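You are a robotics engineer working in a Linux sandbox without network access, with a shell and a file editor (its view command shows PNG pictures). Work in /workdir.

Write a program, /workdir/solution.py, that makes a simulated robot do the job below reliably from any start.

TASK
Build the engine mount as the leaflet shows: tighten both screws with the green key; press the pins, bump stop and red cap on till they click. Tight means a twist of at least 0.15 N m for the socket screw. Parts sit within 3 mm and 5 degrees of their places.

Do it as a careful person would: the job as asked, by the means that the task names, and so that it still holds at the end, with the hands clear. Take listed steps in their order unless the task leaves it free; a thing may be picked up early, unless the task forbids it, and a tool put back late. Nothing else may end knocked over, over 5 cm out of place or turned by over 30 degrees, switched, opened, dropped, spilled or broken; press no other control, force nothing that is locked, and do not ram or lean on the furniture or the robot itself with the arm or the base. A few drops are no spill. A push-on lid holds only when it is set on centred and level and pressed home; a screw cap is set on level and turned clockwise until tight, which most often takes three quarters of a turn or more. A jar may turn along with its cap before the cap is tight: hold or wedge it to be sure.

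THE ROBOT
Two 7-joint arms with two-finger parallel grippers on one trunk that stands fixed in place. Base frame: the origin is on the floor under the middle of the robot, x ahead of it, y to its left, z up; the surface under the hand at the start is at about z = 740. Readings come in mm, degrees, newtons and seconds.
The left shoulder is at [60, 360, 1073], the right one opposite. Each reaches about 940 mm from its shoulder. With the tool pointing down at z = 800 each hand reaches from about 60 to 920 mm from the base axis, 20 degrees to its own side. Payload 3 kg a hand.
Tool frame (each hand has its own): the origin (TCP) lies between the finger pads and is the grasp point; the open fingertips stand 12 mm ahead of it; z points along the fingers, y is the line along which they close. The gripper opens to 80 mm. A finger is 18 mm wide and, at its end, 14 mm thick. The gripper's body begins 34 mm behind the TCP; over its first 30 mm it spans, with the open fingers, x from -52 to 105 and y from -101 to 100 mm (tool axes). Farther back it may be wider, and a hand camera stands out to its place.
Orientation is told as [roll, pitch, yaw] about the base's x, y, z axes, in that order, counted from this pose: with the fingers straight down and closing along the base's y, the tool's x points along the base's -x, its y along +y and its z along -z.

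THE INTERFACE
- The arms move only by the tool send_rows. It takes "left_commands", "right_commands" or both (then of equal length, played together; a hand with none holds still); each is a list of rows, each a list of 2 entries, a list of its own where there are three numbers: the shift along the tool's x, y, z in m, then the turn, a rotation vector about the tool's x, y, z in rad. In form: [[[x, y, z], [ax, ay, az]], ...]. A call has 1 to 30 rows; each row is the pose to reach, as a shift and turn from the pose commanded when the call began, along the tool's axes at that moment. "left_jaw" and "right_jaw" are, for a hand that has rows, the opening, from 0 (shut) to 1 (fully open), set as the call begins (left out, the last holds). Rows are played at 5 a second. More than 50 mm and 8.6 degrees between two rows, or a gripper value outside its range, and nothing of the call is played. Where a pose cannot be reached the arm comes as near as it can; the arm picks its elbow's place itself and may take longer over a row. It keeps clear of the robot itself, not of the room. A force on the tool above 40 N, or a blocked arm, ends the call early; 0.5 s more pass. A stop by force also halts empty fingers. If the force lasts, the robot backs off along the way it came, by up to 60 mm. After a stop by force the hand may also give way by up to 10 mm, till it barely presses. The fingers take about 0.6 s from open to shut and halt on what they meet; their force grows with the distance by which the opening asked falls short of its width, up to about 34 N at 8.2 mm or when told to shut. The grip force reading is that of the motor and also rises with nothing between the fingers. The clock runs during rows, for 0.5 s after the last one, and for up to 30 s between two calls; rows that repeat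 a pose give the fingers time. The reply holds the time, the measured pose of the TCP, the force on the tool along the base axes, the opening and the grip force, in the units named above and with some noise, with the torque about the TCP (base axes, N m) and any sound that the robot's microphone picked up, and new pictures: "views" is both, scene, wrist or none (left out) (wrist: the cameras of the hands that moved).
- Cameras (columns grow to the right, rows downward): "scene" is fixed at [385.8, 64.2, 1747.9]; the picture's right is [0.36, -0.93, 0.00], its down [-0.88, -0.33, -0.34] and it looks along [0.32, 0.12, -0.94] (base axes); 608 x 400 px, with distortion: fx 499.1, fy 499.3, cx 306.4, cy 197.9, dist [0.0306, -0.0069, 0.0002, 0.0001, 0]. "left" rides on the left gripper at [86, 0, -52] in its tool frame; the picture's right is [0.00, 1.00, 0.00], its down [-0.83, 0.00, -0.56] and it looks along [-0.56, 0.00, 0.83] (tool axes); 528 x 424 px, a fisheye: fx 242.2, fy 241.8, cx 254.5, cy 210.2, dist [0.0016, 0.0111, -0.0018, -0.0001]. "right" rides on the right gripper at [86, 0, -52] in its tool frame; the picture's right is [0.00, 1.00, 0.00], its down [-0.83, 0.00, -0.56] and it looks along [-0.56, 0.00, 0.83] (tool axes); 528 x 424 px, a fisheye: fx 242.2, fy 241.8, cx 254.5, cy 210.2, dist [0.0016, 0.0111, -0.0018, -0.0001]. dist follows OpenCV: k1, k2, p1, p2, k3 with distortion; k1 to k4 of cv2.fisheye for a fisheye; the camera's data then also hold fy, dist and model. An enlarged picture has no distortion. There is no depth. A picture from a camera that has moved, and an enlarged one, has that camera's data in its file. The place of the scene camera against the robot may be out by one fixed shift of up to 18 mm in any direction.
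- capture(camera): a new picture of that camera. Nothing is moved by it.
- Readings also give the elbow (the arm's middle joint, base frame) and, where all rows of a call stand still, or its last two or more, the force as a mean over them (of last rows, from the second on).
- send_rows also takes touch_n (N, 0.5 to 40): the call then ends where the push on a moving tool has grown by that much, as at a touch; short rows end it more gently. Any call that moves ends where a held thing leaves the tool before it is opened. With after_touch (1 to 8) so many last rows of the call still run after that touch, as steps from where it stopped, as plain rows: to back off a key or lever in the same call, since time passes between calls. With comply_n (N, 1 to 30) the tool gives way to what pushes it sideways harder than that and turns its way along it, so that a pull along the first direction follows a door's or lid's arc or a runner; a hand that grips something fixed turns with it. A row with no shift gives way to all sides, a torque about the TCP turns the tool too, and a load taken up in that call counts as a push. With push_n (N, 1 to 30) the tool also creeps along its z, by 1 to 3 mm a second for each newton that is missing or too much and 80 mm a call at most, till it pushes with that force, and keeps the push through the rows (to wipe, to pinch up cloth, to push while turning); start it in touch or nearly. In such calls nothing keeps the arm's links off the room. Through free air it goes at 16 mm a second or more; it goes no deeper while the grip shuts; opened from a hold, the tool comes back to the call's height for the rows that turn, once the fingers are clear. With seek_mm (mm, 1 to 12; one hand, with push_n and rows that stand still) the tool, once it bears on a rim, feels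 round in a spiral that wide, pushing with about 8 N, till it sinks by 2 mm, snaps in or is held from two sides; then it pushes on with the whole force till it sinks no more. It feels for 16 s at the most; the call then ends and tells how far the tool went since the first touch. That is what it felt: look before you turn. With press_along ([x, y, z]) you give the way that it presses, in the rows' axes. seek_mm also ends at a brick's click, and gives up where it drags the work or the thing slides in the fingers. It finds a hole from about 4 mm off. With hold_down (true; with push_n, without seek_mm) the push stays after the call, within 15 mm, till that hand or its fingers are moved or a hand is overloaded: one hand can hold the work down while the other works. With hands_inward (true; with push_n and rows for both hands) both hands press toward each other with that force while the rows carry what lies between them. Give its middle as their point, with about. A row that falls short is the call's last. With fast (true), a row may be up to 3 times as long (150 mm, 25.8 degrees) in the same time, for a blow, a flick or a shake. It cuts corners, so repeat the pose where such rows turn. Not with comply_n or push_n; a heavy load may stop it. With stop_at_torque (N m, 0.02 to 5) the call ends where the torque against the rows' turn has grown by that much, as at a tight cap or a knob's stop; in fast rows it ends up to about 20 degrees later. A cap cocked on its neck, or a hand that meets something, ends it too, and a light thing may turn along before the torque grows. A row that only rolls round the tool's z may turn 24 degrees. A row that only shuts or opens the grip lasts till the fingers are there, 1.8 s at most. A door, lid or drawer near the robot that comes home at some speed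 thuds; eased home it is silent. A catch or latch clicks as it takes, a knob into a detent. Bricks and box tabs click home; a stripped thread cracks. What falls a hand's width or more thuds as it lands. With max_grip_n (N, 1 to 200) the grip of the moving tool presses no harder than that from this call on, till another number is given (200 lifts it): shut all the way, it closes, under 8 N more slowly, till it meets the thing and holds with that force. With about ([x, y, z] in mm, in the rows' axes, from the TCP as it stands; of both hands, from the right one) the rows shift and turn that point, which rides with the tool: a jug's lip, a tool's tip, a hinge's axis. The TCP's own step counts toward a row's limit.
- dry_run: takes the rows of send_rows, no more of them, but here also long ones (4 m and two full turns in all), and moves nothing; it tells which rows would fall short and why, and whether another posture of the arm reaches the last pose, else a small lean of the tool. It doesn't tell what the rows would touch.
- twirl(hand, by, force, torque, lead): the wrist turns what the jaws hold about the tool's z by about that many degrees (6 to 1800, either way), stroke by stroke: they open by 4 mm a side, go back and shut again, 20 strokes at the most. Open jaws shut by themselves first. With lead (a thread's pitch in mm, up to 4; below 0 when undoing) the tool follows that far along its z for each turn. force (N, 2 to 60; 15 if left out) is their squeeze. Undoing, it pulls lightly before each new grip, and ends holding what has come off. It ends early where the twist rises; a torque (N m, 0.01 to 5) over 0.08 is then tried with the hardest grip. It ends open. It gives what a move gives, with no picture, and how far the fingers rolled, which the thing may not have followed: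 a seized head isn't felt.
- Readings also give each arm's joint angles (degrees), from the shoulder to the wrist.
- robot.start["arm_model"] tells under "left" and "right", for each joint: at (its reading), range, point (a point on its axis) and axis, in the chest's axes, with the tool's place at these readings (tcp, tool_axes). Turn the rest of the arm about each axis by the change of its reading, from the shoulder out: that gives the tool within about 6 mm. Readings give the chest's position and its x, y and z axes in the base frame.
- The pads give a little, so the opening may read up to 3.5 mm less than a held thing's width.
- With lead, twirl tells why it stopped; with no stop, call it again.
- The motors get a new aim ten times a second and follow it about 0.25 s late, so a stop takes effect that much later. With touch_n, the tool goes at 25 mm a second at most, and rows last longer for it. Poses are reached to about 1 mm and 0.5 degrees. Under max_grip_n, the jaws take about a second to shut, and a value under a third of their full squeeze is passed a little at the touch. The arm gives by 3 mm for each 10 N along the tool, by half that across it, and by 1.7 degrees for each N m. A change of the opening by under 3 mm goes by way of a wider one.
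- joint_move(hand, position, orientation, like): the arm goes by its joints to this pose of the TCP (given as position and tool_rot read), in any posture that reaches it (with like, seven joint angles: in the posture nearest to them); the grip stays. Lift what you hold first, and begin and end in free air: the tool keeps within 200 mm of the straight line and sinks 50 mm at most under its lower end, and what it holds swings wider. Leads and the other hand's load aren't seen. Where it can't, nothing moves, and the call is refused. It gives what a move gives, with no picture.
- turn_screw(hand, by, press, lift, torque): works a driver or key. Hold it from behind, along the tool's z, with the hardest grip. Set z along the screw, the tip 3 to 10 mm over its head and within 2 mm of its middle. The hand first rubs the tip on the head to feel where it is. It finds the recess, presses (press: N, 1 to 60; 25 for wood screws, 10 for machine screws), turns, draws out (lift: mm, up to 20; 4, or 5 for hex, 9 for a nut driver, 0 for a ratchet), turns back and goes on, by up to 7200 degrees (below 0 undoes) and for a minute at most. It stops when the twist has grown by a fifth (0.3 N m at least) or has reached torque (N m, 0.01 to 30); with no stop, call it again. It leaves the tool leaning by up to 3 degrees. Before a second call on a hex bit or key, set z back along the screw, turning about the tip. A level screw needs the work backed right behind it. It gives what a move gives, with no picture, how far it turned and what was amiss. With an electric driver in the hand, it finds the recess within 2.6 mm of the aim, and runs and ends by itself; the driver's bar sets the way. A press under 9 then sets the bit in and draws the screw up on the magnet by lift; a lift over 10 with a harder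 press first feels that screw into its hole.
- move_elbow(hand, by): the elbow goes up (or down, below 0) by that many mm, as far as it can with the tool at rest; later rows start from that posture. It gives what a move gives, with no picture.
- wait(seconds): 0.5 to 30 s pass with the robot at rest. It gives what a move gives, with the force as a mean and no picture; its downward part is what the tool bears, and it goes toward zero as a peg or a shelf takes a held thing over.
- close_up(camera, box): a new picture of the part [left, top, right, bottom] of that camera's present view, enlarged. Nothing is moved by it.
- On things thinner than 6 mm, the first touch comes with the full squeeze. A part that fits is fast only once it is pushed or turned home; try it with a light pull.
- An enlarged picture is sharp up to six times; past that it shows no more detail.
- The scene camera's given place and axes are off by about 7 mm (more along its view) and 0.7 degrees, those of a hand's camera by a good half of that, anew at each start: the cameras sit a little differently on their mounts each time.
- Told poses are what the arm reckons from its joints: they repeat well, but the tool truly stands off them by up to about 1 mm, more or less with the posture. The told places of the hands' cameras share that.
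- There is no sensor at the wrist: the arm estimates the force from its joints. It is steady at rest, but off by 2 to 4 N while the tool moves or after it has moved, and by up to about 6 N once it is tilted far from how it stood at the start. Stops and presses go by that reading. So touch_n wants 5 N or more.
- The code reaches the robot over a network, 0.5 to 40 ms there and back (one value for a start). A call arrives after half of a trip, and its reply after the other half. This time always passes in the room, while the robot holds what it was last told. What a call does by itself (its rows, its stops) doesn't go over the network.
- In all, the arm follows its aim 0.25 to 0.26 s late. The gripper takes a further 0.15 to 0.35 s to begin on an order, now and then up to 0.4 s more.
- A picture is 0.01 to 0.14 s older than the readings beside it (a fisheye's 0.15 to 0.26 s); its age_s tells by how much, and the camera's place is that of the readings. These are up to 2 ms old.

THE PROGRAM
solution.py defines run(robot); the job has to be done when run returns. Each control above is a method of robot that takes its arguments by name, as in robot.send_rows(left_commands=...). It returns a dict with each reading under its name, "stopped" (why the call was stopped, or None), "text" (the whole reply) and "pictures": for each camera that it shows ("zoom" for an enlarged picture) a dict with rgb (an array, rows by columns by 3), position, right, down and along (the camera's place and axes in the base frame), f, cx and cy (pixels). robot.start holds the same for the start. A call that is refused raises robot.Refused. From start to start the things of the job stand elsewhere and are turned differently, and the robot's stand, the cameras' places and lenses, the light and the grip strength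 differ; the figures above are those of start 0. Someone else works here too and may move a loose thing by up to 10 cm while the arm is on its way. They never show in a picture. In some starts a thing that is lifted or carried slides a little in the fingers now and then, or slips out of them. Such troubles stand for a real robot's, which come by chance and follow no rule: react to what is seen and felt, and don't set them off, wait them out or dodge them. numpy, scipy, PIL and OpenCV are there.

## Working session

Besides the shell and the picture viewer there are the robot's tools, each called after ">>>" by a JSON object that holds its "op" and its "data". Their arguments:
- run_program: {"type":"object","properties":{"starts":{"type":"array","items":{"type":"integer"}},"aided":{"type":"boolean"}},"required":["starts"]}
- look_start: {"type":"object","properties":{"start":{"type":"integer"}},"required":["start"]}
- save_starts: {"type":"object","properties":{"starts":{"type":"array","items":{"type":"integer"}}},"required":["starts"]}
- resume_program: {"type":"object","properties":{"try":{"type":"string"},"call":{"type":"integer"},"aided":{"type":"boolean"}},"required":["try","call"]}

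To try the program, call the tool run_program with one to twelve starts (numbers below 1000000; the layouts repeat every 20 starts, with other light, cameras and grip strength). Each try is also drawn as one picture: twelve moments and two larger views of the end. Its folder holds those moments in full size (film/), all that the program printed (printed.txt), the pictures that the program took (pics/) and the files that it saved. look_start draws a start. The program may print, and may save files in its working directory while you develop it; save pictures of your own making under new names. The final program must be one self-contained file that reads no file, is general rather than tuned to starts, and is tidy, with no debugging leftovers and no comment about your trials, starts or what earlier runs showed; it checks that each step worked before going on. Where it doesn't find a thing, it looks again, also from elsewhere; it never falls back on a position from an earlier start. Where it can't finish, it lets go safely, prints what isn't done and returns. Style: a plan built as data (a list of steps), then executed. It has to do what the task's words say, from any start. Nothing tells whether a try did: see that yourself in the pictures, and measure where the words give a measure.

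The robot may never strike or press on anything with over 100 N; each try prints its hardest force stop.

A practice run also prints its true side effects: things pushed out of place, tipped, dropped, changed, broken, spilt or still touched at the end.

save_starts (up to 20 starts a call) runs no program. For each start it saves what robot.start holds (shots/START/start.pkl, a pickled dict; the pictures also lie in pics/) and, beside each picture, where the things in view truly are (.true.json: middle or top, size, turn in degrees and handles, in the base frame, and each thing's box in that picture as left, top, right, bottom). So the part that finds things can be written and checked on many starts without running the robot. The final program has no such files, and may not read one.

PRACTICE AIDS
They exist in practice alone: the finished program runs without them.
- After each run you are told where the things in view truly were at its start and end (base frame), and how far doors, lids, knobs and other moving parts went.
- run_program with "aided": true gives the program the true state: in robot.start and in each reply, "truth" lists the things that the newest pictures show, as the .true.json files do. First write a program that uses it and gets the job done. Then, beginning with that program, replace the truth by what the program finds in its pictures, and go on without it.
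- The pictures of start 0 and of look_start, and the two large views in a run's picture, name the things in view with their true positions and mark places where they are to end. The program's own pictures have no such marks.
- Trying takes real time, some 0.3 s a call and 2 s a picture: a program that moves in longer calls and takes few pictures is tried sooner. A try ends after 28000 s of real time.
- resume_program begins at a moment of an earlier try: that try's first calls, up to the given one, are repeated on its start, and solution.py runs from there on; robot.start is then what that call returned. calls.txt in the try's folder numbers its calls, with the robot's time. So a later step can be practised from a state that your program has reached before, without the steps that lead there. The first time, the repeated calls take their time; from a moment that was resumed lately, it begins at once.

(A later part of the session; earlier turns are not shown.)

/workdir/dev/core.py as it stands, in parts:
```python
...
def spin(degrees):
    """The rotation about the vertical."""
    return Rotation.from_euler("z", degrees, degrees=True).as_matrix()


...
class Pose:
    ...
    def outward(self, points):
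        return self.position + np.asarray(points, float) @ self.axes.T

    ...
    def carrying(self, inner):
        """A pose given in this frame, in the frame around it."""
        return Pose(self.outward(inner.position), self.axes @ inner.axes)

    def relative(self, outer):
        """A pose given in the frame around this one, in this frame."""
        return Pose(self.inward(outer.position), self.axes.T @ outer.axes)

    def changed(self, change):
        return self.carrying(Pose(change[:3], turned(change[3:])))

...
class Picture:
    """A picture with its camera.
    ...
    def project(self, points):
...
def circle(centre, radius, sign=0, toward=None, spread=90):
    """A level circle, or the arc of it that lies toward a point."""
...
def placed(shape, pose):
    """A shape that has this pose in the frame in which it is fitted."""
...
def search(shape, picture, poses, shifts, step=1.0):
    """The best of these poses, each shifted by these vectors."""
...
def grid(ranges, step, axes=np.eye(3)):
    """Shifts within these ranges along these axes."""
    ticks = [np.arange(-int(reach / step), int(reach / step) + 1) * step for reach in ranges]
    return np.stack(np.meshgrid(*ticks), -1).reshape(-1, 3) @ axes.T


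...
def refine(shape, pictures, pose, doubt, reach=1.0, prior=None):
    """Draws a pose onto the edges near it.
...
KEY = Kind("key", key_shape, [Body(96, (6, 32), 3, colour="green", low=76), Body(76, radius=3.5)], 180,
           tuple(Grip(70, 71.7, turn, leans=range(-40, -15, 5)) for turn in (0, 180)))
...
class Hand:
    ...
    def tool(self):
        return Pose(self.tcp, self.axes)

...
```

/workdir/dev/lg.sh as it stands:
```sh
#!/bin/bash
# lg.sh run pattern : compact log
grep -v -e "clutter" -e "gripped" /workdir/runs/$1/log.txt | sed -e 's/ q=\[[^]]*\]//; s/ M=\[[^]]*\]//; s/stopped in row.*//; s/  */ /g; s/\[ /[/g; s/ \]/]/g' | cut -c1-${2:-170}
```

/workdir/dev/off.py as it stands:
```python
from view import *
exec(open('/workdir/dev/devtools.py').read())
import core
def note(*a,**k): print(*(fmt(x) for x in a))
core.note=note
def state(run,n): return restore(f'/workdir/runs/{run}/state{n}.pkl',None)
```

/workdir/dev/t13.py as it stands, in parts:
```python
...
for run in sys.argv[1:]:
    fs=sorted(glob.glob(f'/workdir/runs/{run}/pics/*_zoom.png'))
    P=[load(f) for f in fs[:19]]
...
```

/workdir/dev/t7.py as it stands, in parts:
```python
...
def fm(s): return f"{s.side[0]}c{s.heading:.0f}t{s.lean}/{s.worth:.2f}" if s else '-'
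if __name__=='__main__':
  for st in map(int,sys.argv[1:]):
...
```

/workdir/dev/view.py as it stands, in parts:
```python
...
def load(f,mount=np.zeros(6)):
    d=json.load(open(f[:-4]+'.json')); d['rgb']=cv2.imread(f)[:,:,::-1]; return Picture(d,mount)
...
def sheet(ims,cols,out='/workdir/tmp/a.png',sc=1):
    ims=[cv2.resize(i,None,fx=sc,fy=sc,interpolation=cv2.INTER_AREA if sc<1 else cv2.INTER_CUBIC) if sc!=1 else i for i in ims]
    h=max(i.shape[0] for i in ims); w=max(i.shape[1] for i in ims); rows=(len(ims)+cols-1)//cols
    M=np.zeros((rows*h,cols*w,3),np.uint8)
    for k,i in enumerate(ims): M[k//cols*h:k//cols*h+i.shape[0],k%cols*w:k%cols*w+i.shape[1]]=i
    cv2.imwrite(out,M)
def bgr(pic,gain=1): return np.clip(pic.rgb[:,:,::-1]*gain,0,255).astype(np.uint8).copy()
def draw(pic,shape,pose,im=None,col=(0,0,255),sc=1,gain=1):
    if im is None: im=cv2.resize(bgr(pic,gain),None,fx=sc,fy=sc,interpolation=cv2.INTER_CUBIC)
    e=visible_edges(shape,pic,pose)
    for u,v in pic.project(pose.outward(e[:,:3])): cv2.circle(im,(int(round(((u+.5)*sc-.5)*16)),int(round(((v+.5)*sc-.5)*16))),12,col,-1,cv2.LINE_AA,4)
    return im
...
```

```bash
cd /workdir && dev/lg.sh 029_start14 230 | sed -n '/STEP 12/,/STEP 14/p' | head -120
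```

```text
[366] == STEP 12 tighten screw 1 t 726.00 cpu 42 23:51:12
[372] pick key <r c180 t-35 w70 tip71.7 turn180 0.66> [906.72 -278.64 744.] [0.45 0.36 -0.] 0.81 #57
[377] reference #58 TRUE [-1.11 0.78 -0.1] tilt 0 vs 0
[383] in hand [-1.24 0.08 -0.56] [-0.2 0.27 0.24] 0.94 #59 TRUE [-0.48 1.11 -0.3] tilt 0 vs 0
[383] firm [-1.81 0.04 -0.] [-0.16 -0.58 0.12] 0.69
[385] socket [866.58 -14.35 824.] [-0.52 -0.79 0.] 0.79 19.22 #60
[388] lowered True [0.74 0.47 3.51] | p=[866.4 -15.4 913.7] F=[2.2 0.5 2.4] w=69.6 head pan, tilt: [-17.2, 36.1] 
[389] stroke 0 False [1.56 0.1 0.01] 826.82 168.00 [-0.12 0.08 0.01]
[391] lowered True [0.8 0.58 1.79] | p=[866.8 -15.5 913.5] F=[2.8 -1.4 1.6] w=69.6 head pan, tilt: [-17.2, 36.1] 
[392] stroke 1 False [1.73 0.24 0.02] 826.64 168.00 [-0.09 -0.08 0.08]
[394] lowered True [0.8 0.78 1.98] | p=[866.8 -15.3 913.5] F=[1.8 -0.1 4.9] w=69.6 head pan, tilt: [-17.2, 36.1] 
[395] stroke 2 False [1.75 0.15 -0.28] 826.34 168.00 [-0.14 0.01 0.12]
[397] lowered False [1.25 1.02 2.49] | p=[866.7 -15.6 913.7] F=[0.5 0.3 5.1] w=69.6 head pan, tilt: [-17.2, 36.1]
[398] stroke 3 False [1.9 0.21 -0.49] 826.34 168.00 [-0.21 0.07 0.08]
[400] lowered True [0.65 1.1 2.19] | p=[866.2 -15.6 913.4] F=[0.4 -0.5 0.9] w=69.6 head pan, tilt: [-17.2, 36.1] 
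[401] stroke 4 False [1.78 -0. -0.5] 826.03 168.00 [0. 0.28 0.25]
[403] lowered False [0.92 1.13 2.4] | p=[866.4 -15.7 913.3] F=[0.8 4.4 5.] w=69.6 head pan, tilt: [-17.2, 36.1]
[404] stroke 5 False [1.88 -0.21 -0.2] 826.24 168.00 [-0.1 0. 0.03]
[406] lowered True [0.4 -0.7 7.17] | p=[866. -16.5 918.3] F=[0.3 0.6 2.9] w=69.6 head pan, tilt: [-17.2, 36.1] 
[406] MISS 1 [0.4 -0.7 6.47]
[410] in hand [1.45 -0.04 -1.42] [0.01 0.47 0.56] 0.90 #61 TRUE [1.53 1.68 -1.01] tilt 0 vs 0
[410] firm [2.2 -0.03 0.] [0.01 -0.12 0.19] 0.66
[412] socket [864.67 -16.62 824.94] [-1.91 -2.27 -0.] 0.46 0.18 #62
[415] lowered True [1.59 1.74 2.17] | p=[866. -15.6 913.3] F=[1.3 0.1 2.6] w=69.6 head pan, tilt: [-17.2, 36.1] 
[416] stroke 7 False [1.99 2.63 -0.18] 826.23 168.00 [0.32 0.03 0.04]
[418] lowered True [0.13 0.25 6.68] | p=[864.9 -16.8 917.8] F=[3.6 0.4 2.] w=69.6 head pan, tilt: [-17.2, 36.1] 
[418] MISS 1 [0.13 0.25 5.98]
[422] in hand [-0.7 -0.07 -1.43] [-0.04 0.55 0.38] 0.91 #63 TRUE [-0.62 1.36 -0.91] tilt 1 vs 0
[422] firm [0.17 -0.05 -0.] [-0.05 0.03 0.03] 0.66
[424] socket [864.53 -16.81 824.93] [-0.14 -0.18 -0.] 0.42 -0.12 #64
[427] lowered True [0.79 -0.06 6.98] | p=[865.1 -17.1 918.1] F=[1.5 -0.8 1.3] w=69.6 head pan, tilt: [-17.2, 36.1] 
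[427] MISS 2 [0.79 -0.06 6.28]
[431] in hand [-0.85 0.04 -1.52] [0.09 0.48 0.53] 0.91 #65 TRUE [-0.46 1.95 -1.41] tilt 1 vs 1
[431] firm [0.87 0.07 0.] [0.06 0.44 0.26] 0.67
[433] socket [864.81 -16.89 824.93] [0.28 -0.08 -0.] 0.35 1.20 #66
[436] lowered True [0.87 -0.8 6.99] | p=[866. -17.1 918.1] F=[0.3 -2. 1.6] w=69.6 head pan, tilt: [-17.2, 36.1] 
[437] felt | p=[866.6 -13.5 913.] F=[-2.6 -3. 9.7] w=69.6 the right tool went since the : [0.5, 3.7, -5.2] head pan, tilt: [-17.2, 36.1]
[438] stroke 10 False [1.42 2.68 -0.4] 825.73 168.00 [-0.32 -0.05 -0.05]
[440] lowered True [0.66 1.89 6.09] | p=[866.2 -14.9 916.7] F=[0.6 -2.1 1.7] w=69.6 head pan, tilt: [-17.2, 36.1] 
[440] MISS 1 [0.66 1.89 5.39]
[444] in hand [-1.65 0.06 -1.29] [-0.08 0.11 0.08] 0.89 #67 TRUE [-0.79 1.04 -1.54] tilt 0 vs 0
[444] firm [0.59 0.11 -0.] [-0.11 0.71 -0.1] 0.66
[446] socket [865.08 -16.19 824.43] [0.27 0.69 -0.] 0.60 -6.56 #68
[449] lowered True [0.2 0.06 7.02] | p=[866.6 -15.2 917.6] F=[0.8 -2.1 0.2] w=69.6 head pan, tilt: [-17.2, 36.1] 
[449] MISS 2 [0.2 0.06 6.32]
[453] in hand SLID [-2.1 -0.03 -1.41] [0.08 -0.56 0.17] 0.93 #69 TRUE [-1.17 1.17 -1.24] tilt 0 vs 0
[453] firm [-0.3 -0. -0.] [0.06 -0.35 0.13] 0.67
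[457] in hand [0.23 -0.12 0.07] [-0.06 0.26 0.12] 0.93 #70 TRUE [0.16 1.43 0.86] tilt 0 vs 0
[457] firm [0.69 -0.1 0.] [-0.09 0.64 -0.12] 0.89
[459] socket [864.64 -15.96 824.43] [-0.43 0.24 -0.] 0.64 -0.05 #71
[462] lowered True [-0.15 -0.16 5.52] | p=[865.7 -15.9 917.5] F=[1. 1.3 1.6] w=69.6 head pan, tilt: [-17.2, 36.1] 
[463] felt | p=[868.7 -15.1 912.4] F=[-0.5 0.8 8.2] w=69.6 the right tool went since the : [3.1, 1.2, -5.2] head pan, tilt: [-17.2, 36.1]
[464] stroke 13 False [2.98 1.3 -0.11] 824.05 168.00 [0.01 -0.08 0.]
[466] lowered True [0.69 -0.94 6.9] | p=[866.6 -16.6 917.2] F=[1. -0.8 0.5] w=69.6 head pan, tilt: [-17.2, 36.1] 
[466] MISS 1 [0.69 -0.94 6.2]
[470] in hand [-0.61 0. 0.19] [-0.13 -0.34 0.11] 0.90 #72 TRUE [0.1 0.87 0.35] tilt 1 vs 0
[470] firm [0.77 0.04 0.] [-0.17 0.79 -0.09] 0.83
[472] socket [865.66 -15.26 822.75] [1.02 0.69 -0.] 0.77 -4.33 #73
[475] lowered True [0.25 0.34 6.91] | p=[867.6 -14.8 917.2] F=[0.3 -0.1 1.6] w=69.6 head pan, tilt: [-17.2, 36.1] 
[475] MISS 2 [0.25 0.34 6.21]
[479] in hand [-1.1 -0.1 0.2] [0.05 -0.91 0.15] 0.93 #74 TRUE [-0.38 1.63 0.74] tilt 1 vs 1
[479] firm [0.28 -0.08 0.] [0.04 0.23 -0.04] 0.83
[481] socket [865.77 -14.8 822.75] [0.12 0.47 0.] 0.81 0.71 #75
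[484] lowered True [0.15 0.15 6.83] | p=[867.9 -13.8 917.1] F=[0.1 -1.9 2.] w=69.6 head pan, tilt: [-17.2, 36.1] 
[485] felt | p=[869.1 -14.3 912.1] F=[2.4 1. 9.1] w=69.6 the right tool went since the : [1.1, -0.6, -5.1] head pan, tilt: [-17.2, 36.1]
[486] stroke 16 False [1.55 0.53 -0.32] 823.56 168.00 [0.05 -0.15 -0.09]
[488] lowered False [0.18 -0.12 2.51] | p=[867.6 -14.5 912.3] F=[3.9 1. 3.3] w=69.6 head pan, tilt: [-17.2, 36.1]
[489] stroke 17 False [0.18 0.89 -0.09] 823.98 168.00 [0.09 -0.09 -0.09]
[491] lowered True [0.43 -0.12 5.1] | p=[868.2 -13.8 915.3] F=[-0.5 1. 2.] w=69.6 head pan, tilt: [-17.2, 36.1] 
[491] MISS 1 [0.43 -0.12 4.4]
[495] in hand [-1.7 0.04 0.38] [0.05 0.23 0.03] 0.89 #76 TRUE [-1.58 1.89 0.83] tilt 0 vs 0
[495] firm [0.31 0.07 0.] [0.02 1.84 -0.45] 0.77
[497] socket [865.61 -15.24 822.68] [-0.16 -0.44 0.] 0.75 0.22 #77
[500] lowered True [0.07 -0.25 6.76] | p=[867.7 -14.1 916.9] F=[1.8 -1.2 2.1] w=69.6 head pan, tilt: [-17.2, 36.1] 
[500] MISS 2 [0.07 -0.25 6.06]
[504] in hand [-2.3 0. 0.29] [0.03 -1.64 0.45] 0.88 #78 TRUE [-0.09 1.54 0.66] tilt 2 vs 0
[504] firm [-0.43 0.03 0.] [0.01 -0.09 -0.34] 0.79
[506] socket [865.89 -15.05 822.68] [0.28 0.19 0.] 0.79 -0.56 #79
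[509] lowered True [0.09 -0.11 6.76] | p=[867.8 -14. 916.9] F=[0.1 -1.2 2.5] w=69.6 head pan, tilt: [-17.2, 36.1] 
[510] felt | p=[869.2 -14.1 911.8] F=[-0.7 0. 10.1] w=69.6 the right tool went since the : [1.6, 0.0, -5.1] head pan, tilt: [-17.2, 36.1]
[511] stroke 20 False [2.02 0.64 -0.21] 823.43 168.00 [-0.12 -0.07 -0.08]
[513] lowered True [1.85 1.2 2.3] | p=[868.8 -13.1 911.9] F=[3. 0.2 4.2] w=69.6 head pan, tilt: [-17.2, 36.1] 
[514] stroke 21 False [2.33 0.33 -0.6] 823.12 168.00 [0.07 0.15 0.05]
[516] lowered True [0.26 0.53 7.21] | p=[867.5 -13.6 916.5] F=[-0.1 -1.8 2.3] w=69.6 head pan, tilt: [-17.2, 36.1] 
[516] MISS 1 [0.26 0.53 6.51]
[520] in hand [-1.88 -0.04 0.33] [-0.07 -1.35 0.62] 0.88 #80 TRUE [-0.53 1.4 0.68] tilt 1 vs 0
[520] firm [0.08 -0.02 0.] [-0.09 0.29 -0.31] 0.77
[522] socket [866.15 -15.17 821.82] [0.26 -0.12 -0.] 0.77 0.68 #81
[525] lowered True [0.11 -0.44 7.32] | p=[868. -14.8 916.6] F=[1.5 -0.6 1.9] w=69.6 head pan, tilt: [-17.2, 36.1] 
[525] MISS 2 [0.11 -0.44 6.62]
[529] in hand [-1.51 0.02 0.19] [0.01 -1.16 1.06] 0.86 #82 TRUE [-0.67 1.69 0.66] tilt 2 vs 0
[529] firm [-0.36 0.02 0.] [0.02 -0.26 0.36] 0.83
[531] socket [865.96 -14.92 821.82] [-0.19 0.25 0.] 0.80 0.61 #83
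[534] lowered True [0.74 -0.73 7.22] | p=[868.3 -14.7 916.5] F=[3.2 0.2 1.2] w=69.6 head pan, tilt: [-17.2, 36.1] 
[535] felt | p=[867.5 -11.1 911.3] F=[1.2 -4.8 9.1] w=69.6 the right tool went since the : [-0.9, 3.7, -5.1] head pan, tilt: [-17.2, 36.1]
[536] stroke 24 False [1.55 0.62 -0.33] 822.83 168.00 [-0.47 -0.09 -0.17]
[538] lowered False [0.87 1.02 4.4] | p=[868. -13.6 913.4] F=[5.4 -1. 2.] w=69.6 head pan, tilt: [-17.2, 36.1]
[538] MISS 1 [0.87 1.02 3.7]
[542] in hand [-2.06 0.02 0.57] [-0. -0.9 0.65] 0.87 #84 TRUE [-0.15 1.16 0.45] tilt 1 vs 1
[542] firm [-1.03 0.01 -0.] [0.01 0.26 -0.39] 0.70
[544] socket [866.48 -14.36 821.53] [0.52 0.55 0.] 0.75 -4.61 #85
[547] lowered True [-0.12 -0.02 7.11] | p=[867.6 -14.5 916.1] F=[3. 0.7 1.2] w=69.6 head pan, tilt: [-17.2, 36.1] 
[547] MISS 2 [-0.12 -0.02 6.41]
[551] in hand [-0.94 -0.04 0.42] [-0.1 -1.02 0.37] 0.90 #86 TRUE [0.42 0.87 1.36] tilt 1 vs 0
[551] firm [0.93 -0.04 0.] [-0.1 0.63 -0.31] 0.69
[553] socket [865.93 -14.48 821.53] [-0.55 -0.12 0.] 0.78 -0.10 #87
[556] lowered True [-0.11 -0.17 7.33] | p=[867.6 -14. 916.3] F=[2.7 0.8 1.6] w=69.6 head pan, tilt: [-17.2, 36.1] 
[557] felt | p=[868.1 -13.6 911.2] F=[3.3 -1.3 6.] w=69.6 the right tool went since the : [0.3, 0.5, -5.0] head pan, tilt: [-17.2, 36.1]
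[558] stroke 27 False [-0.47 0.72 -0.39] 822.67 168.00 [-0.12 0.06 0.09]
[560] lowered False [-0.65 -0.69 2.31] | p=[867.3 -14.4 911.1] F=[3.9 -5.1 3.6] w=69.6 head pan, tilt: [-17.2, 36.1]
[561] stroke 28 False [-0.77 1.2 0.01] 822.99 168.00 [-0.2 -0.37 -0.06]
[563] lowered True [-0.19 -0.35 5.69] | p=[868.1 -14.5 914.8] F=[-0.2 0.3 1.9] w=69.6 head pan, tilt: [-17.2, 36.1] 
[563] MISS 1 [-0.19 -0.35 4.99]
[567] in hand [-1.74 0.01 0.53] [0.17 0.71 0.77] 0.89 #88 TRUE [-1.09 1.55 0.53] tilt 0 vs 1
[567] firm [-2.28 -0.03 -0.] [0.2 0.71 -0.55] 0.70
[569] socket [866.02 -14.83 821.69] [0.09 -0.35 0.] 0.77 1.52 #89
[572] lowered True [0.5 -0.19 6.87] | p=[866.7 -16.4 916.] F=[2.2 1.2 1.7] w=69.6 head pan, tilt: [-17.2, 36.1] 
[572] MISS 2 [0.5 -0.19 6.17]
[576] in hand [0.28 -0.01 0.47] [-0.03 -0.12 1.26] 0.92 #90 TRUE [1.56 1.48 0.64] tilt 0 vs 0
[576] firm [-1.4 -0.07 -0.] [0.02 -0.99 -0.3] 0.76
```

```bash
cd /workdir && for s in 0 4; do echo == $s; dev/lg.sh 029_start$s 200 | sed -n '/STEP 12/,/TROUBLE/p' | grep -v -e "firm" | sed 's/w=69.*//' | cut -c1-130 | tail -n +2 | awk 'NR<14 || /stroke|tight|TROUBLE/' | head -48; done
```

```text
== 0
[391] pick key <r c180 t-35 w70 tip71.7 turn180 0.55> [857.46 -180.28 744.] [-0.34 -0.37 -0.] 0.73 #60
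[396] reference #61 TRUE [-0.64 -0.3 1.4] tilt 0 vs 0
[402] in hand [-1.66 0.06 0.9] [0.1 0.26 0.78] 0.92 #62 TRUE [-1.15 0.25 1.4] tilt 0 vs 0
[404] socket [818.05 84.4 824.] [0.36 -0.81 0.] 0.79 -28.28 #63
[407] lowered True [0.89 0.42 7.11] | p=[818.7 84.8 917.6] F=[-0.5 -0.3 -1.5] 
[407] MISS 1 [0.89 0.42 6.41]
[411] in hand [-1.35 0.04 0.64] [0.01 -1.63 -0.46] 0.86 #64 TRUE [0.51 -0.64 1.29] tilt 2 vs 0
[413] socket [818.31 84.26 824.] [0.26 -0.14 0.] 0.75 1.33 #65
[416] lowered True [0. 0.98 7.21] | p=[818.4 85.8 917.7] F=[-1. 1.9 -1.6] 
[416] MISS 2 [0. 0.98 6.51]
[420] in hand [-2.73 -0.15 0.66] [-0.08 -2.27 -0.37] 0.85 #66 TRUE [0.04 0.35 0.59] tilt 2 vs 0
[422] socket [818.4 84.99 824.] [0.08 0.74 0.] 0.72 -0.44 #67
[425] lowered True [0.75 -0.23 7.03] | p=[819.8 85.9 917.5] F=[-1.3 1. -0.1] 
[427] stroke 2 False [2.6 -0.68 -0.11] 825.12 177.00 [-0.36 -0.33 -0.1]
[449] stroke 5 False [2.57 0.07 0.06] 824.65 177.00 [-0.3 -0.04 -0.31]
[471] stroke 8 False [1.66 -0.26 -0.13] 824.27 177.00 [-0.51 -0.49 -0.1]
[486] stroke 10 False [1.38 -0.82 0.21] 826.14 177.00 [-0.24 -0.43 -0.13]
[489] stroke 11 False [1.34 -0.69 -0.08] 825.95 177.00 [-0.21 -0.15 -0.12]
[492] stroke 12 False [1.4 -0.75 -0.] 826.03 177.00 [-0.27 -0.02 -0.03]
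[514] stroke 15 False [1.04 1.76 -0.04] 825.92 177.00 [0.12 -0.34 -0.19]
[536] stroke 18 False [-0.82 2.12 -0.34] 825.01 177.00 [0.02 -0.35 -0.16]
[539] stroke 19 False [-1.84 2.32 0.29] 825.59 177.00 [0.1 -0.39 -0.11]
[542] stroke 20 False [-1.45 1.95 -0.01] 825.28 177.00 [0.03 -0.19 -0.17]
[545] stroke 21 False [-0.92 1.82 0.18] 825.39 177.00 [-0.09 -0.08 -0.07]
[548] stroke 22 False [-0.54 1.48 0.39] 825.49 177.00 [0.2 0.03 -0.1]
[551] stroke 23 False [-0.24 1.55 0.07] 825.19 177.00 [0.06 -0.34 -0.07]
[554] stroke 24 False [0.35 1.41 0.39] 825.12 177.00 [0.13 -0.44 -0.15]
[557] stroke 25 False [0.27 1.26 0.29] 825.20 177.00 [-0.05 -0.09 -0.29]
[560] stroke 26 False [0.57 1.56 0.07] 825.02 177.00 [-0.12 -0.18 -0.07]
[563] stroke 27 False [0.85 1.22 0.09] 825.16 177.00 [-0.2 -0.1 -0.01]
[566] stroke 28 False [0.8 1.26 0.25] 825.23 177.00 [-0.04 0.03 -0.16]
[569] stroke 29 False [1.17 1.16 0.19] 825.04 177.00 [-0.18 -0.26 -0.08]
[581] stroke 31 False [-0.5 2.57 0.23] 825.33 177.00 [0.1 -0.03 -0.18]
[584] stroke 32 False [-0.6 2.77 0.33] 825.23 177.00 [0.1 -0.03 -0.14]
[587] stroke 33 False [-0.83 2.33 0.07] 825.05 177.00 [-0.03 -0.11 -0.13]
[590] stroke 34 False [-0.93 2.41 0.11] 825.02 177.00 [0.13 -0.06 -0.1]
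[593] stroke 35 False [-0.86 2.53 -0.32] 825.18 177.00 [0.18 -0.11 -0.15]
[596] stroke 36 False [-1.28 2.38 0.03] 825.11 177.00 [0.15 -0.03 -0.17]
[599] stroke 37 False [-1.58 2.4 -0.36] 825.11 177.00 [0.06 0.05 -0.12]
[602] stroke 38 False [-1.67 2.22 -0.67] 825.18 177.00 [0.3 0. -0.09]
[605] stroke 39 False [-1.42 2.31 -0.5] 824.96 177.00 [0.2 0.15 -0.13]
[608] stroke 40 False [-1.87 2.07 -0.69] 825.38 177.00 [0.02 -0.07 -0.32]
[611] stroke 41 False [-1.68 2.37 -0.88] 825.31 177.00 [0.1 0. -0.18]
[614] stroke 42 False [-1.81 2.2 -0.5] 825.16 177.00 [0.2 -0.04 -0.15]
[617] stroke 43 False [-2.06 2.29 -0.88] 825.25 177.00 [0.11 0. -0.05]
[620] stroke 44 True [-1.37 0.77 -0.56] 825.17 199.10 [-0.16 -0.32 -0.13]
[621] tight 6.87 | p=[807.2 79.8 910.1] F=[1.1 2. -2.3] 
[621] TROUBLE the screw jams before it is seated
== 4
[420] pick key <r c180 t-25 w70 tip71.7 turn180 0.95> [857.66 -379.8 744.] [0.42 0.46 -0.] 0.86 #64
[425] reference #65 TRUE [-0.34 -0.26 0.2] tilt 0 vs 0
[431] in hand [-0.57 0.15 0.08] [-0.18 0.84 0.76] 0.93 #66 TRUE [-0.57 -0.22 0.6] tilt 0 vs 0
[433] socket [818.5 -114.91 824.] [0.82 -0.05 0.] 0.69 -11.54 #67
[436] lowered False [0.01 0.53 2.91] | p=[819. -114.2 912.8] F=[-2.6 3. 5.3] 
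[437] stroke 0 False [0.75 -1.09 -0.2] 826.01 126.00 [-0.24 -0.13 0.07]
[439] lowered False [0.26 0.57 2.] | p=[819. -114.6 912.6] F=[0.3 3. 4.9] 
[440] stroke 1 False [0.68 -1.23 -0.3] 825.71 126.00 [-0.35 -0.08 0.15]
[442] lowered True [-0.45 0.69 2.] | p=[818.2 -114.3 912.3] F=[1.3 1.6 0.8] 
[443] stroke 2 False [0.89 -1.2 -0.39] 825.31 126.00 [-0.5 -0.27 0.15]
[445] lowered False [-0.09 0.92 1.99] | p=[818.6 -114.4 911.9] F=[-1.1 1.7 3.5] 
[446] stroke 3 False [0.71 -1.54 -0.3] 825.01 126.00 [-0.35 -0.13 0.07]
[448] lowered True [0.03 1. 2.1] | p=[818.6 -113.8 911.7] F=[-0.7 2.8 -0.1] 
[449] stroke 4 False [0.43 -1.49 -0.29] 824.81 126.00 [-0.38 -0.24 0.09]
[452] stroke 5 False [0.73 -1.6 -0.4] 824.31 126.00 [-0.45 -0.14 0.13]
[455] stroke 6 False [0.42 -1.46 -0.4] 824.11 126.00 [-0.36 -0.09 0.03]
[458] stroke 7 False [0.45 -1.5 0.] 824.01 126.00 [-0.51 0. 0.05]
[461] stroke 8 False [0.36 -1.02 -0.5] 823.61 126.00 [-0.39 0.04 -0.07]
[464] stroke 9 False [0.19 -1.06 -0.5] 823.41 126.00 [-0.28 0.03 0.03]
[467] stroke 10 False [0.15 -1.03 -0.3] 823.01 126.00 [-0.27 -0.23 0.07]
[470] stroke 11 False [0.05 -1.2 0.] 823.01 126.00 [-0.38 -0.17 0.11]
[473] stroke 12 False [0.1 -1.02 -0.3] 822.51 126.00 [-0.41 -0.04 0.09]
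[476] stroke 13 False [0.21 -1.2 -0.7] 822.01 126.00 [-0.41 0.02 0.1]
[479] stroke 14 False [0.11 -1.3 -0.2] 821.91 126.00 [-0.44 0.07 0.09]
[482] stroke 15 True [0.41 1.06 -0.] 822.10 224.60 [-0.06 -0.16 0.1]
[483] tight 3.80 | p=[819.1 -113.5 908.7] F=[1.3 1.6 0.6] 
[483] TROUBLE the screw jams before it is seated
```

```bash
cd /workdir && dev/lg.sh 029_start0 200 | sed -n '/STEP 12/,/TROUBLE/p' | grep -v -e "firm" | sed 's/w=69.*//' | cut -c1-140 | sed -n '13,85p'; grep -m3 gripped runs/029_start0/log.txt | cut -c1-200; grep -n "finger_force" -m2 -r runs/029_start0/printed.txt
```

```text
[422] socket [818.4 84.99 824.] [0.08 0.74 0.] 0.72 -0.44 #67
[425] lowered True [0.75 -0.23 7.03] | p=[819.8 85.9 917.5] F=[-1.3 1. -0.1] 
[426] felt | p=[819.5 88.8 912.4] F=[-3. -0.3 5.8] 
[427] stroke 2 False [2.6 -0.68 -0.11] 825.12 177.00 [-0.36 -0.33 -0.1]
[429] lowered True [0.86 -0.36 6.81] | p=[820.1 85.5 917.1] F=[0.4 2.9 -1.9] 
[429] MISS 1 [0.86 -0.36 6.11]
[433] in hand [-2.75 0.09 0.89] [-0.17 -2.86 0.52] 0.87 #68 TRUE [0.64 0.27 1.07] tilt 3 vs 0
[435] socket [818.01 84.49 823.82] [-0.38 -0.5 0.] 0.75 -3.57 #69
[438] lowered True [0.51 -0.22 6.84] | p=[820.3 86. 917.1] F=[-0.7 1.5 -0.6] 
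[438] MISS 2 [0.51 -0.22 6.14]
[442] in hand [-3.75 0.14 0.79] [-0.08 -3.26 1.49] 0.87 #70 TRUE [-1.11 -0.02 1.64] tilt 4 vs 0
[444] socket [817.93 84.59 823.82] [-0.08 0.1 0.] 0.78 -0.10 #71
[447] lowered True [1.45 -1.13 6.85] | p=[820.7 85.9 917.1] F=[-0.1 -0.9 0.3] 
[448] felt | p=[821.5 89.8 911.7] F=[-3.5 -1.8 7.8] 
[449] stroke 5 False [2.57 0.07 0.06] 824.65 177.00 [-0.3 -0.04 -0.31]
[451] lowered True [0.56 -0.21 6.73] | p=[819.8 87. 916.5] F=[-0.6 1. -1.6] 
[451] MISS 1 [0.56 -0.21 6.03]
[455] in hand [-4.02 0.13 1.15] [-0.01 -3.65 1.34] 0.86 #72 TRUE [-0.45 -0.21 2.02] tilt 4 vs 0
[457] socket [817.78 85.4 823.35] [-0.15 0.8 0.] 0.76 -2.45 #73
[460] lowered True [0.15 0.17 6.51] | p=[820.3 89.1 916.2] F=[0.2 0.8 -0.8] 
[460] MISS 2 [0.15 0.17 5.81]
[464] in hand [-5.59 0.19 1.15] [-0.17 -4.75 1.23] 0.85 #74 TRUE [-1.64 -0.17 1.24] tilt 5 vs 0
[466] socket [817.94 85.44 823.35] [0.16 0.04 0.] 0.76 0.67 #75
[469] lowered True [0.23 0.04 6.75] | p=[820.6 89.5 916.4] F=[-0.1 1.1 0.1] 
[470] felt | p=[822.2 91.8 911.4] F=[-0.1 -1.4 7.4] 
[471] stroke 8 False [1.66 -0.26 -0.13] 824.27 177.00 [-0.51 -0.49 -0.1]
[473] lowered True [-0.19 -0.09 6.82] | p=[820. 89.3 916.1] F=[-0.3 1.3 -1.5] 
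[473] MISS 1 [-0.19 -0.09 6.12]
[477] in hand SLID [-6.55 0.05 1.27] [-0.18 -4.64 1.46] 0.86 #76 TRUE [-2.07 0.1 1.51] tilt 5 vs 0
[480] in hand [-0.36 0.05 -0.05] [-0.04 -0.12 0.57] 0.84 #77 TRUE [0.6 -0.53 -0.2] tilt 0 vs 0
[482] socket [817.77 85.78 822.97] [-0.17 0.34 0.] 0.71 -9.90 #78
[485] lowered False [0.96 0.44 3.66] | p=[817. 83.8 911.5] F=[-0.6 1.8 3.] 
[486] stroke 10 False [1.38 -0.82 0.21] 826.14 177.00 [-0.24 -0.43 -0.13]
[488] lowered False [0.41 1.15 1.89] | p=[816.8 84.3 911.6] F=[0. 2.1 1.6] 
[489] stroke 11 False [1.34 -0.69 -0.08] 825.95 177.00 [-0.21 -0.15 -0.12]
[491] lowered True [0.4 0.86 2.08] | p=[817. 83.9 911.6] F=[-0.2 2. 0.1] 
[492] stroke 12 False [1.4 -0.75 -0.] 826.03 177.00 [-0.27 -0.02 -0.03]
[494] lowered True [0.39 -0.57 6.79] | p=[816.8 82.9 916.4] F=[-1.3 -0.5 -1.8] 
[494] MISS 1 [0.39 -0.57 6.09]
[498] in hand [0.78 0.09 -0.6] [-0.05 0.22 0.29] 0.83 #79 TRUE [1.28 0.57 -0.22] tilt 0 vs 0
[500] socket [816.48 83.27 824.73] [-1.29 -2.51 -0.] 0.53 2.99 #80
[503] lowered True [0.73 -0.68 6.77] | p=[815.3 78.5 916.2] F=[-2. -1.3 1.3] 
[503] MISS 2 [0.73 -0.68 6.07]
[507] in hand [2.83 -0.06 -0.67] [0.07 2.67 -0.34] 0.86 #81 TRUE [2.08 -0.12 0.1] tilt 2 vs 0
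[509] socket [816.54 83.09 824.73] [0.06 -0.18 -0.] 0.61 -1.00 #82
[512] lowered True [0.31 -0.46 6.77] | p=[814.8 78.5 916.2] F=[-1.1 1.3 -0.8] 
[513] felt | p=[816.5 80.8 911.3] F=[0. 1.9 -0.7] 
[514] stroke 15 False [1.04 1.76 -0.04] 825.92 177.00 [0.12 -0.34 -0.19]
[516] lowered True [0.35 0.27 6.57] | p=[814.7 79.3 915.9] F=[-0.6 0.8 -0.5] 
[516] MISS 1 [0.35 0.27 5.87]
[520] in hand [2.73 -0.09 -0.79] [-0.09 2.78 0.53] 0.85 #83 TRUE [1.37 -0.39 -0.8] tilt 3 vs 0
[522] socket [816.2 82.6 824.62] [-0.33 -0.49 -0.] 0.43 0.25 #84
[525] lowered True [0.08 -0.71 6.77] | p=[814.3 77.6 916.1] F=[-1. 0.3 -0.6] 
[525] MISS 2 [0.08 -0.71 6.07]
[529] in hand [3.16 -0.01 -0.78] [0.03 2.88 0.32] 0.84 #85 TRUE [2.35 0.56 -0.8] tilt 3 vs 0
[531] socket [816.41 82.82 824.62] [0.2 0.22 -0.] 0.44 0.54 #86
[534] lowered True [0.87 0.32 6.87] | p=[815.3 78.9 916.2] F=[-1.2 2. -2.3] 
[535] felt | p=[814.6 79.9 910.7] F=[3.1 0. 4.2] 
[536] stroke 18 False [-0.82 2.12 -0.34] 825.01 177.00 [0.02 -0.35 -0.16]
[538] lowered False [-0.56 -0.2 2.29] | p=[814.1 78.1 910.7] F=[2.6 -0.7 0.7] 
[539] stroke 19 False [-1.84 2.32 0.29] 825.59 177.00 [0.1 -0.39 -0.11]
[541] lowered False [-0.32 -0.41 1.71] | p=[814.3 77.9 910.7] F=[-0.9 -0.5 1.4] 
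[542] stroke 20 False [-1.45 1.95 -0.01] 825.28 177.00 [0.03 -0.19 -0.17]
[544] lowered True [-0.08 0.14 1.92] | p=[814.7 78.2 910.6] F=[-1.1 2.3 -1.8] 
[545] stroke 21 False [-0.92 1.82 0.18] 825.39 177.00 [-0.09 -0.08 -0.07]
[547] lowered True [-0.01 0.02 1.7] | p=[814.8 78.4 910.5] F=[-0.7 1.7 -1.4] 
[548] stroke 22 False [-0.54 1.48 0.39] 825.49 177.00 [0.2 0.03 -0.1]
[550] lowered False [0.09 0.32 1.63] | p=[814.7 78.3 910.5] F=[0.8 1.7 1.4] 
[551] stroke 23 False [-0.24 1.55 0.07] 825.19 177.00 [0.06 -0.34 -0.07]
[553] lowered False [0.47 0.49 1.54] | p=[814.9 78.4 910.1] F=[0. 1. 1.4] 
[554] stroke 24 False [0.35 1.41 0.39] 825.12 177.00 [0.13 -0.44 -0.15]
[556] lowered True [0.53 0.3 1.8] | p=[814.9 78.4 910.3] F=[-0.9 2.2 -1.7] 
[557] stroke 25 False [0.27 1.26 0.29] 825.20 177.00 [-0.05 -0.09 -0.29]
[84] gripped | p=[705.9 180.9 756.2] F=[ 2.6  0.8 -0.7] M=[ 0.04  0.31 -0.02] w=38.4 q=[ 12  48   6  97 -42  38 -70] 
[144] gripped | p=[680.5 103.5 755.7] F=[-0.2  2.1 -0.8] M=[-0.11 -0.11  0.  ] w=38.9 q=[ 37  67   5  61 -31  53 -82] 
[169] gripped | p=[738.1 -16.9 768.8] F=[ 2.1  0.1 -1.6] M=[0.14 0.27 0.07] w=27.8 q=[  21   61   14   72  -44   41 -102] 
```

```bash
cd /workdir && cat > dev/looks.py <<'E'
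from off import *
def looks(run):
    f=open(f'/workdir/runs/{run}/looks.pkl','rb'); out={}
    fs=sorted(glob.glob(f'/workdir/runs/{run}/pics/*_zoom.png'),key=lambda s:int(s.split('/')[-1].split('_')[0]))
    while True:
        try: r=pickle.load(f)
        except EOFError: break
        r['file']=fs[r['pic']] if r['pic']<len(fs) else None; out[r['n']]=r
    return out
def pic_of(r):
    p=Picture(dict(r['data'],rgb=cv2.imread(r['file'])[:,:,::-1]),np.zeros(6),[(Pose(*b[0]),b[1],b[2]) for b in r['blocks']],r['tint']); p.position,p.axes=r['cam']; return p
def shown(r,gain=1.3,edges=True):
    p=pic_of(r); im=bgr(p,gain)
    if edges:
        for u,v in p.project(r['edges']): cv2.circle(im,(int(u*16),int(v*16)),14,(0,0,255),-1,cv2.LINE_AA,4)
    cv2.putText(im,f"{r['n']} {r['tag']}",(4,20),0,.7,(255,255,0),2); return im
if __name__=='__main__':
    L=looks(sys.argv[1]); ns=[int(n) for n in sys.argv[4:]]
    sheet([shown(L[n]) for n in ns],int(sys.argv[2]),sc=float(sys.argv[3]))
E
cd dev && python3 looks.py 029_start0 4 0.7 62 63 66 67 78 79 88 89
```

```text
(no output)
```

View /workdir/tmp/a.png

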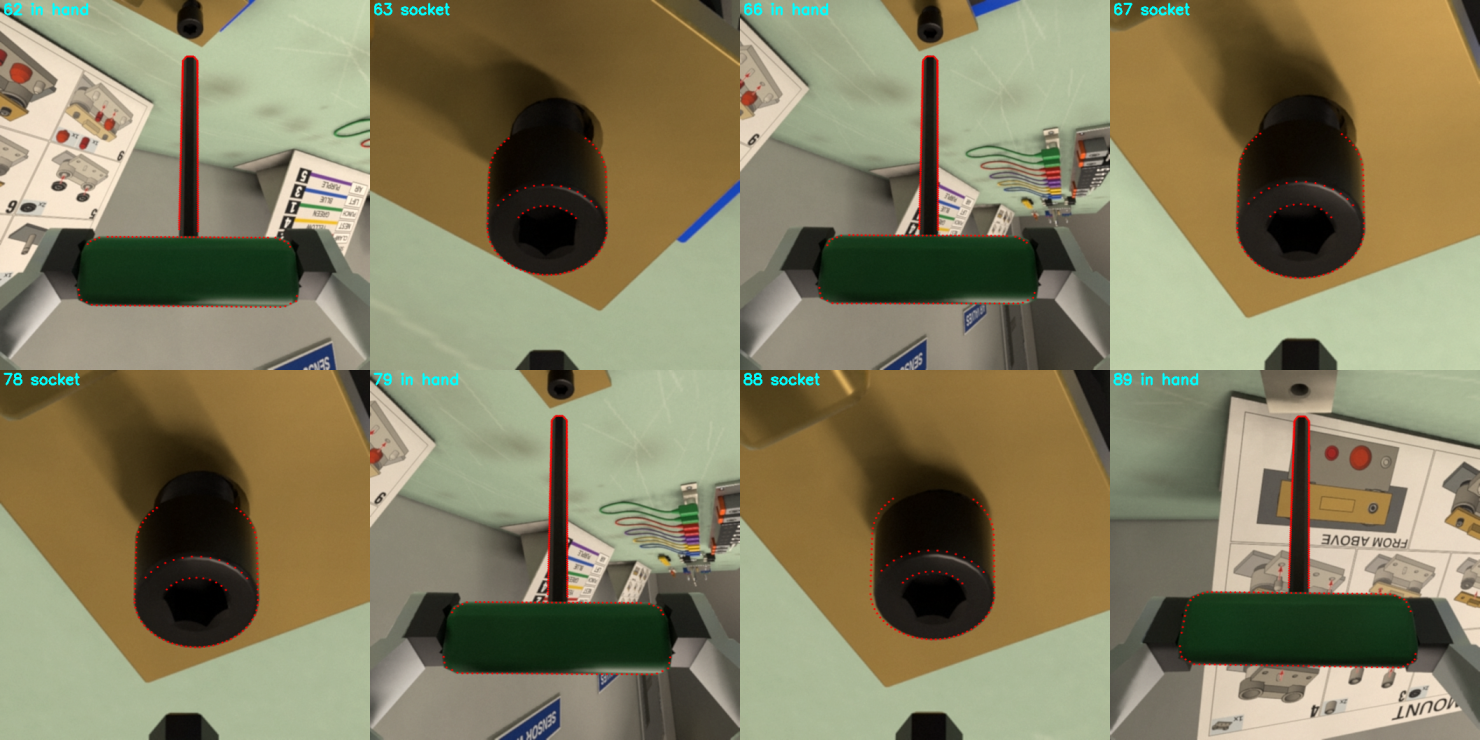

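```bash
cd /workdir/dev && cat > t14.py <<'E'
from looks import *
def keyfit(r,shape0=key_shape):
    p=pic_of(r); tool=Pose(*r['tool']); lp=tool.carrying(Pose(*r['held'])); g=KEY.grips[r['grip']]
    pivot=Pose(lp.outward([0,0,(g.tip+96)/2]),spin(r['heading'])); inner=pivot.relative(lp); shape=placed(shape0,inner)
    out=[]
    for a0 in (0,.7,-.7):
        swings=[pivot.changed(np.array([0,0,0,0,a+a0,0])) for a in range(-32,33,2)]
        pose=search(shape,p,swings,grid([7,.8,7],.8,pivot.axes),1.0)
        pose,share=refine(shape,[p],pose,[2,1,2,.5,4,1],1.2)
        out.append((pose.carrying(inner),share))
    return p,out
ims=[]
for run,ns in (('029_start0',[62,64,66,68,70,74,79,81]),('029_start14',[59,61,65,69,78,80]),('029_start4',[66])):
    L=looks(run)
    for n in ns:
        r=L[n]; p,out=keyfit(r); pose=out[0][0]
        T=[t for t in r['truth'] if 'key' in t['name'] and 'centre' in t]; t=min(T,key=lambda t:np.linalg.norm(t['centre']-pose.outward([0,0,48])))
        print(run,n,[f'{s:.2f}' for _,s in out],*[(o.position-pose.position)@spin(r['heading']) for o,_ in out[1:]],(t['centre']-pose.outward([0,0,48]))@spin(r['heading']),t.get('tilt'),round(pose.tilt,1),t['centre'])
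        im=draw(p,key_shape,pose,sc=4,gain=1.8); u,v=(p.project(pose.position)*4).astype(int); im=cv2.copyMakeBorder(im,100,100,100,100,0)[v+20:v+220,u:u+200]; ims.append(im)
sheet(ims,8)
E
time python3 t14.py
```

```text
029_start0 62 ['0.92', '0.92', '0.92'] [0. 0. 0.] [-0.  0. -0.] [0.67 0.12 0.5 ] 0 0.0 [819.0, 85.0, 897.0]
029_start0 64 ['0.87', '0.87', '0.87'] [-0.01  0.   -0.01] [-0.01 -0.    0.  ] [ 0.91 -0.68  0.61] 2 1.5 [818.0, 84.0, 897.0]
029_start0 66 ['0.85', '0.86', '0.85'] [-0.05 -0.   -0.03] [ 0.01 -0.    0.  ] [ 1.35  0.55 -0.11] 2 2.1 [819.0, 85.0, 896.0]
029_start0 68 ['0.86', '0.87', '0.87'] [0.01 0.   0.  ] [0.01 0.   0.01] [1.59 0.28 0.14] 3 2.8 [819.0, 84.0, 897.0]
029_start0 70 ['0.87', '0.87', '0.87'] [-0.  0. -0.] [-0.02  0.   -0.01] [ 0.6  -0.14  0.8 ] 4 3.1 [819.0, 85.0, 897.0]
029_start0 74 ['0.85', '0.85', '0.85'] [ 0.04 -0.    0.01] [ 0.03 -0.    0.  ] [ 0.98 -0.29 -0.02] 5 4.6 [819.0, 87.0, 896.0]
029_start0 79 ['0.85', '0.83', '0.84'] [ 0.03 -0.    0.  ] [ 0.03 -0.    0.  ] [0.65 0.52 0.38] 0 0.3 [818.0, 84.0, 896.0]
029_start0 81 ['0.86', '0.86', '0.86'] [-0.01  0.    0.  ] [-0.01  0.    0.  ] [ 0.93 -0.11  0.73] 2 2.6 [816.0, 81.0, 897.0]
029_start14 59 ['0.95', '0.95', '0.95'] [ 0.01 -0.   -0.  ] [ 0.  0. -0.] [0.88 1.17 0.26] 0 0.5 [869.0, -14.0, 895.0]
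029_start14 61 ['0.91', '0.91', '0.91'] [0.01 0.   0.  ] [0.01 0.   0.  ] [0.32 1.71 0.42] 0 0.5 [867.0, -17.0, 895.0]
029_start14 65 ['0.91', '0.91', '0.91'] [-0. -0. -0.] [-0.01 -0.   -0.01] [0.71 1.86 0.11] 1 1.1 [867.0, -18.0, 895.0]
029_start14 69 ['0.93', '0.93', '0.93'] [-0.01  0.   -0.  ] [ 0.01 -0.    0.  ] [0.58 1.15 0.17] 0 0.2 [868.0, -16.0, 895.0]
029_start14 78 ['0.87', '0.87', '0.86'] [-0.01  0.   -0.01] [-0.  0. -0.] [1.27 1.52 0.35] 2 1.8 [867.0, -16.0, 895.0]
029_start14 80 ['0.88', '0.88', '0.88'] [ 0.01 -0.    0.01] [-0. -0.  0.] [0.56 1.49 0.34] 1 1.0 [868.0, -15.0, 894.0]
029_start4 66 ['0.94', '0.94', '0.94'] [-0. -0.  0.] [-0. -0.  0.] [ 0.53 -0.25  0.51] 0 0.7 [818.0, -114.0, 897.0]
real	1m19.035s
user	1m8.765s
sys	0m2.680s
```

View /workdir/tmp/a.png

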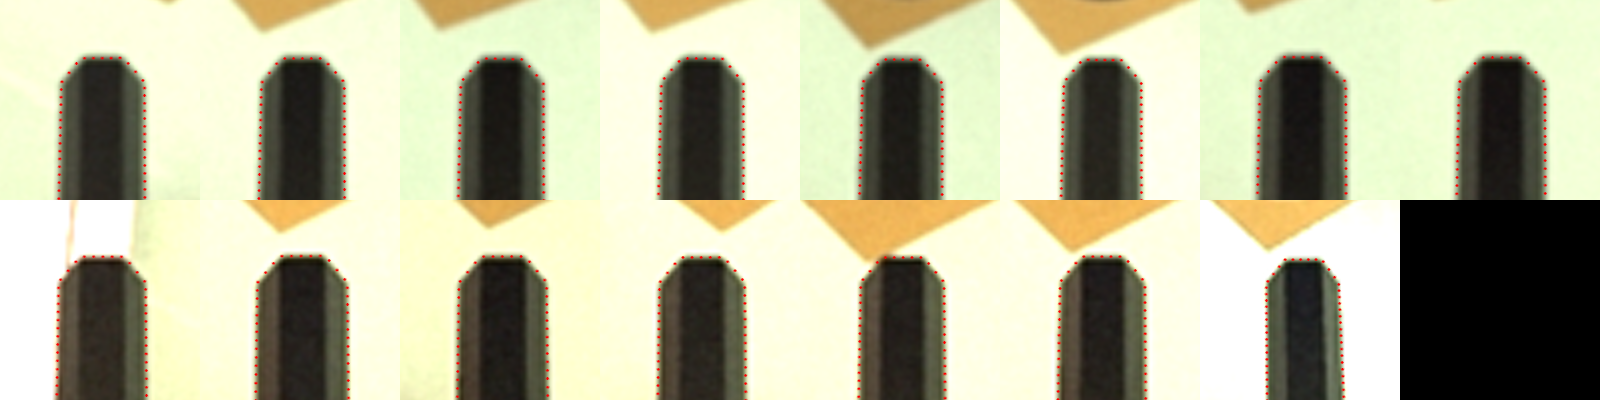

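```bash
cd /workdir && grep -h -B1 -A3 " tight " runs/029_start14/log.txt runs/029_start4/log.txt | cut -c1-260; grep -n -i "torque" runs/029_start14/calls.txt | tail -3 | cut -c1-300; ls runs/029_start14 | head -30; tail -5 runs/029_start14/printed.txt; grep -h -i -e "torque" -e "M=" runs/023*/log.txt | tail -12 | cut -c1-220
```

```text
[705] stroke 57 True [0.69 1.8  0.01] 820.55 187.30 [-0.12  0.21  0.03]
[706] tight 2.25 | p=[866.8 -15.  908.6] F=[ 1.9 -1.2  1.8] M=[ 0.01 -0.04  0.14] w=69.6 q=[ 29  67 -11  45   1  44  20] head pan, tilt: [-17.2, 36.1] stopped in row 3 (right hand): the torque grew by the amount asked; the
[708] == STEP 13 tighten screw 2 t 1381.20 cpu 62 00:08:36
[712] in hand  [-2.02 -0.04 -0.88] [-0.15  0.12 -1.06] 0.91 #106 TRUE [-1.83  1.29 -0.55] tilt 0 vs 0
[712]    firm [ 1.21 -0.   -0.  ] [-0.17  1.8  -0.69] 0.75
--
[962] stroke 47 True [ 0.6   0.76 -0.07] 820.09 200.50 [-0.03 -0.02  0.09]
[963] tight 1.79 | p=[ 870.2 -103.8  907.7] F=[ 1.5 -0.9  2.4] M=[-0.04 -0.06  0.13] w=69.6 q=[20 59 -4 57  4 43 -2] head pan, tilt: [-17.2, 36.1] stopped in row 4 (right hand): the torque grew by the amount asked; the
[965] == STEP 14 put the key back t 1877.80 cpu 75 00:19:40
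[970] in hand  [-1.77  0.   -0.53] [-0.03 -0.32 -0.2 ] 0.89 #140 TRUE [-1.6   1.1  -0.18] tilt 1 vs 1
[970]    firm [-0.23  0.   -0.  ] [-0.02  0.46 -0.14] 0.77
--
[482] stroke 15 True [ 0.41  1.06 -0.  ] 822.10 224.60 [-0.06 -0.16  0.1 ]
[483] tight 3.80 | p=[ 819.1 -113.5  908.7] F=[1.3 1.6 0.6] M=[-0.19 -0.16  0.19] w=69.7 q=[  8  46  11  82   2  30 -26] stopped in row 5 (right hand): the torque grew by the amount asked; the
[483] TROUBLE the screw jams before it is seated
[486] TROUBLE the key slipped out of the fingers
[499] SOUND heard thud, thud
calls.txt
film
film.png
log.txt
looks.pkl
pics
printed.txt
solution.py
state1.pkl
state10.pkl
state11.pkl
state12.pkl
state13.pkl
state14.pkl
state15.pkl
state16.pkl
state17.pkl
state18.pkl
state19.pkl
state2.pkl
state3.pkl
state4.pkl
state5.pkl
state6.pkl
state7.pkl
state8.pkl
state9.pkl
v001_map.png
[430] wait 174.10 174.00 | p=[ 819.6 -205.6  908.6] F=[ 0.3 -0.9 -1.8] M=[ 0.24 -0.11  0.11] w=69.8 q=[ 25  44 -16  84   8  36  15] 
[430] wait 174.10 174.00 | p=[ 819.7 -205.6  908.6] F=[ 0.3 -1.1 -1.7] M=[ 0.24 -0.1   0.11] w=69.8 q=[ 25  44 -16  84   8  36  15] 
[431] more 172.00 172.30 | p=[ 819.6 -205.   908.5] F=[-0.8 -1.7  2.2] M=[-0.03  0.1   0.29] w=69.8 q=[ 26  44 -17  84   7  37  18] 
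[433] more 170.00 170.70 | p=[ 819.5 -205.   908.6] F=[-4.3 -0.4  3.9] M=[-0.14 -0.05  0.45] w=69.8 q=[ 26  45 -17  84   7  37  20] 
[435] more 168.00 168.70 | p=[ 819.2 -204.8  908.5] F=[-2.8 -2.7  3.6] M=[-0.01 -0.16  0.47] w=69.8 q=[ 27  45 -18  84   7  37  22] 
[437] more 166.00 166.90 | p=[ 819.2 -204.9  908.5] F=[-4.  -1.6  4.6] M=[0.03 0.06 0.38] w=69.8 q=[ 28  45 -19  84   7  37  24] 
[439] more 164.00 164.90 | p=[ 819.6 -204.9  908.6] F=[-2.9 -1.2 -0.1] M=[-0.03 -0.13  0.46] w=69.8 q=[ 28  45 -20  83   7  38  26] 
[441] more 162.00 162.70 | p=[ 819.2 -204.8  908.5] F=[-2.8 -1.9  2.4] M=[-0.17 -0.1   0.48] w=69.8 q=[ 29  46 -20  83   7  39  28] 
[443] more 160.00 161.20 | p=[ 819.3 -204.9  908.5] F=[-5.  -3.   2.4] M=[0.22 0.14 0.52] w=69.8 q=[ 29  46 -21  82   7  39  30] 
[445] more 158.00 158.90 | p=[ 819.1 -205.   908.5] F=[-4.  -2.7  2.9] M=[-0.16 -0.04  0.6 ] w=69.8 q=[ 30  46 -22  82   7  40  33] 
[447] more 156.00 156.80 | p=[ 819.  -205.   908.5] F=[-2.4 -2.5  2.5] M=[0.2  0.21 0.59] w=69.8 q=[ 30  46 -22  82   7  40  35] 
[449] more 154.00 155.00 | p=[ 819.4 -205.   908.5] F=[-4.2 -1.4  1.7] M=[0.09 0.09 0.54] w=69.8 q=[ 31  47 -23  81   7  41  37] 
```

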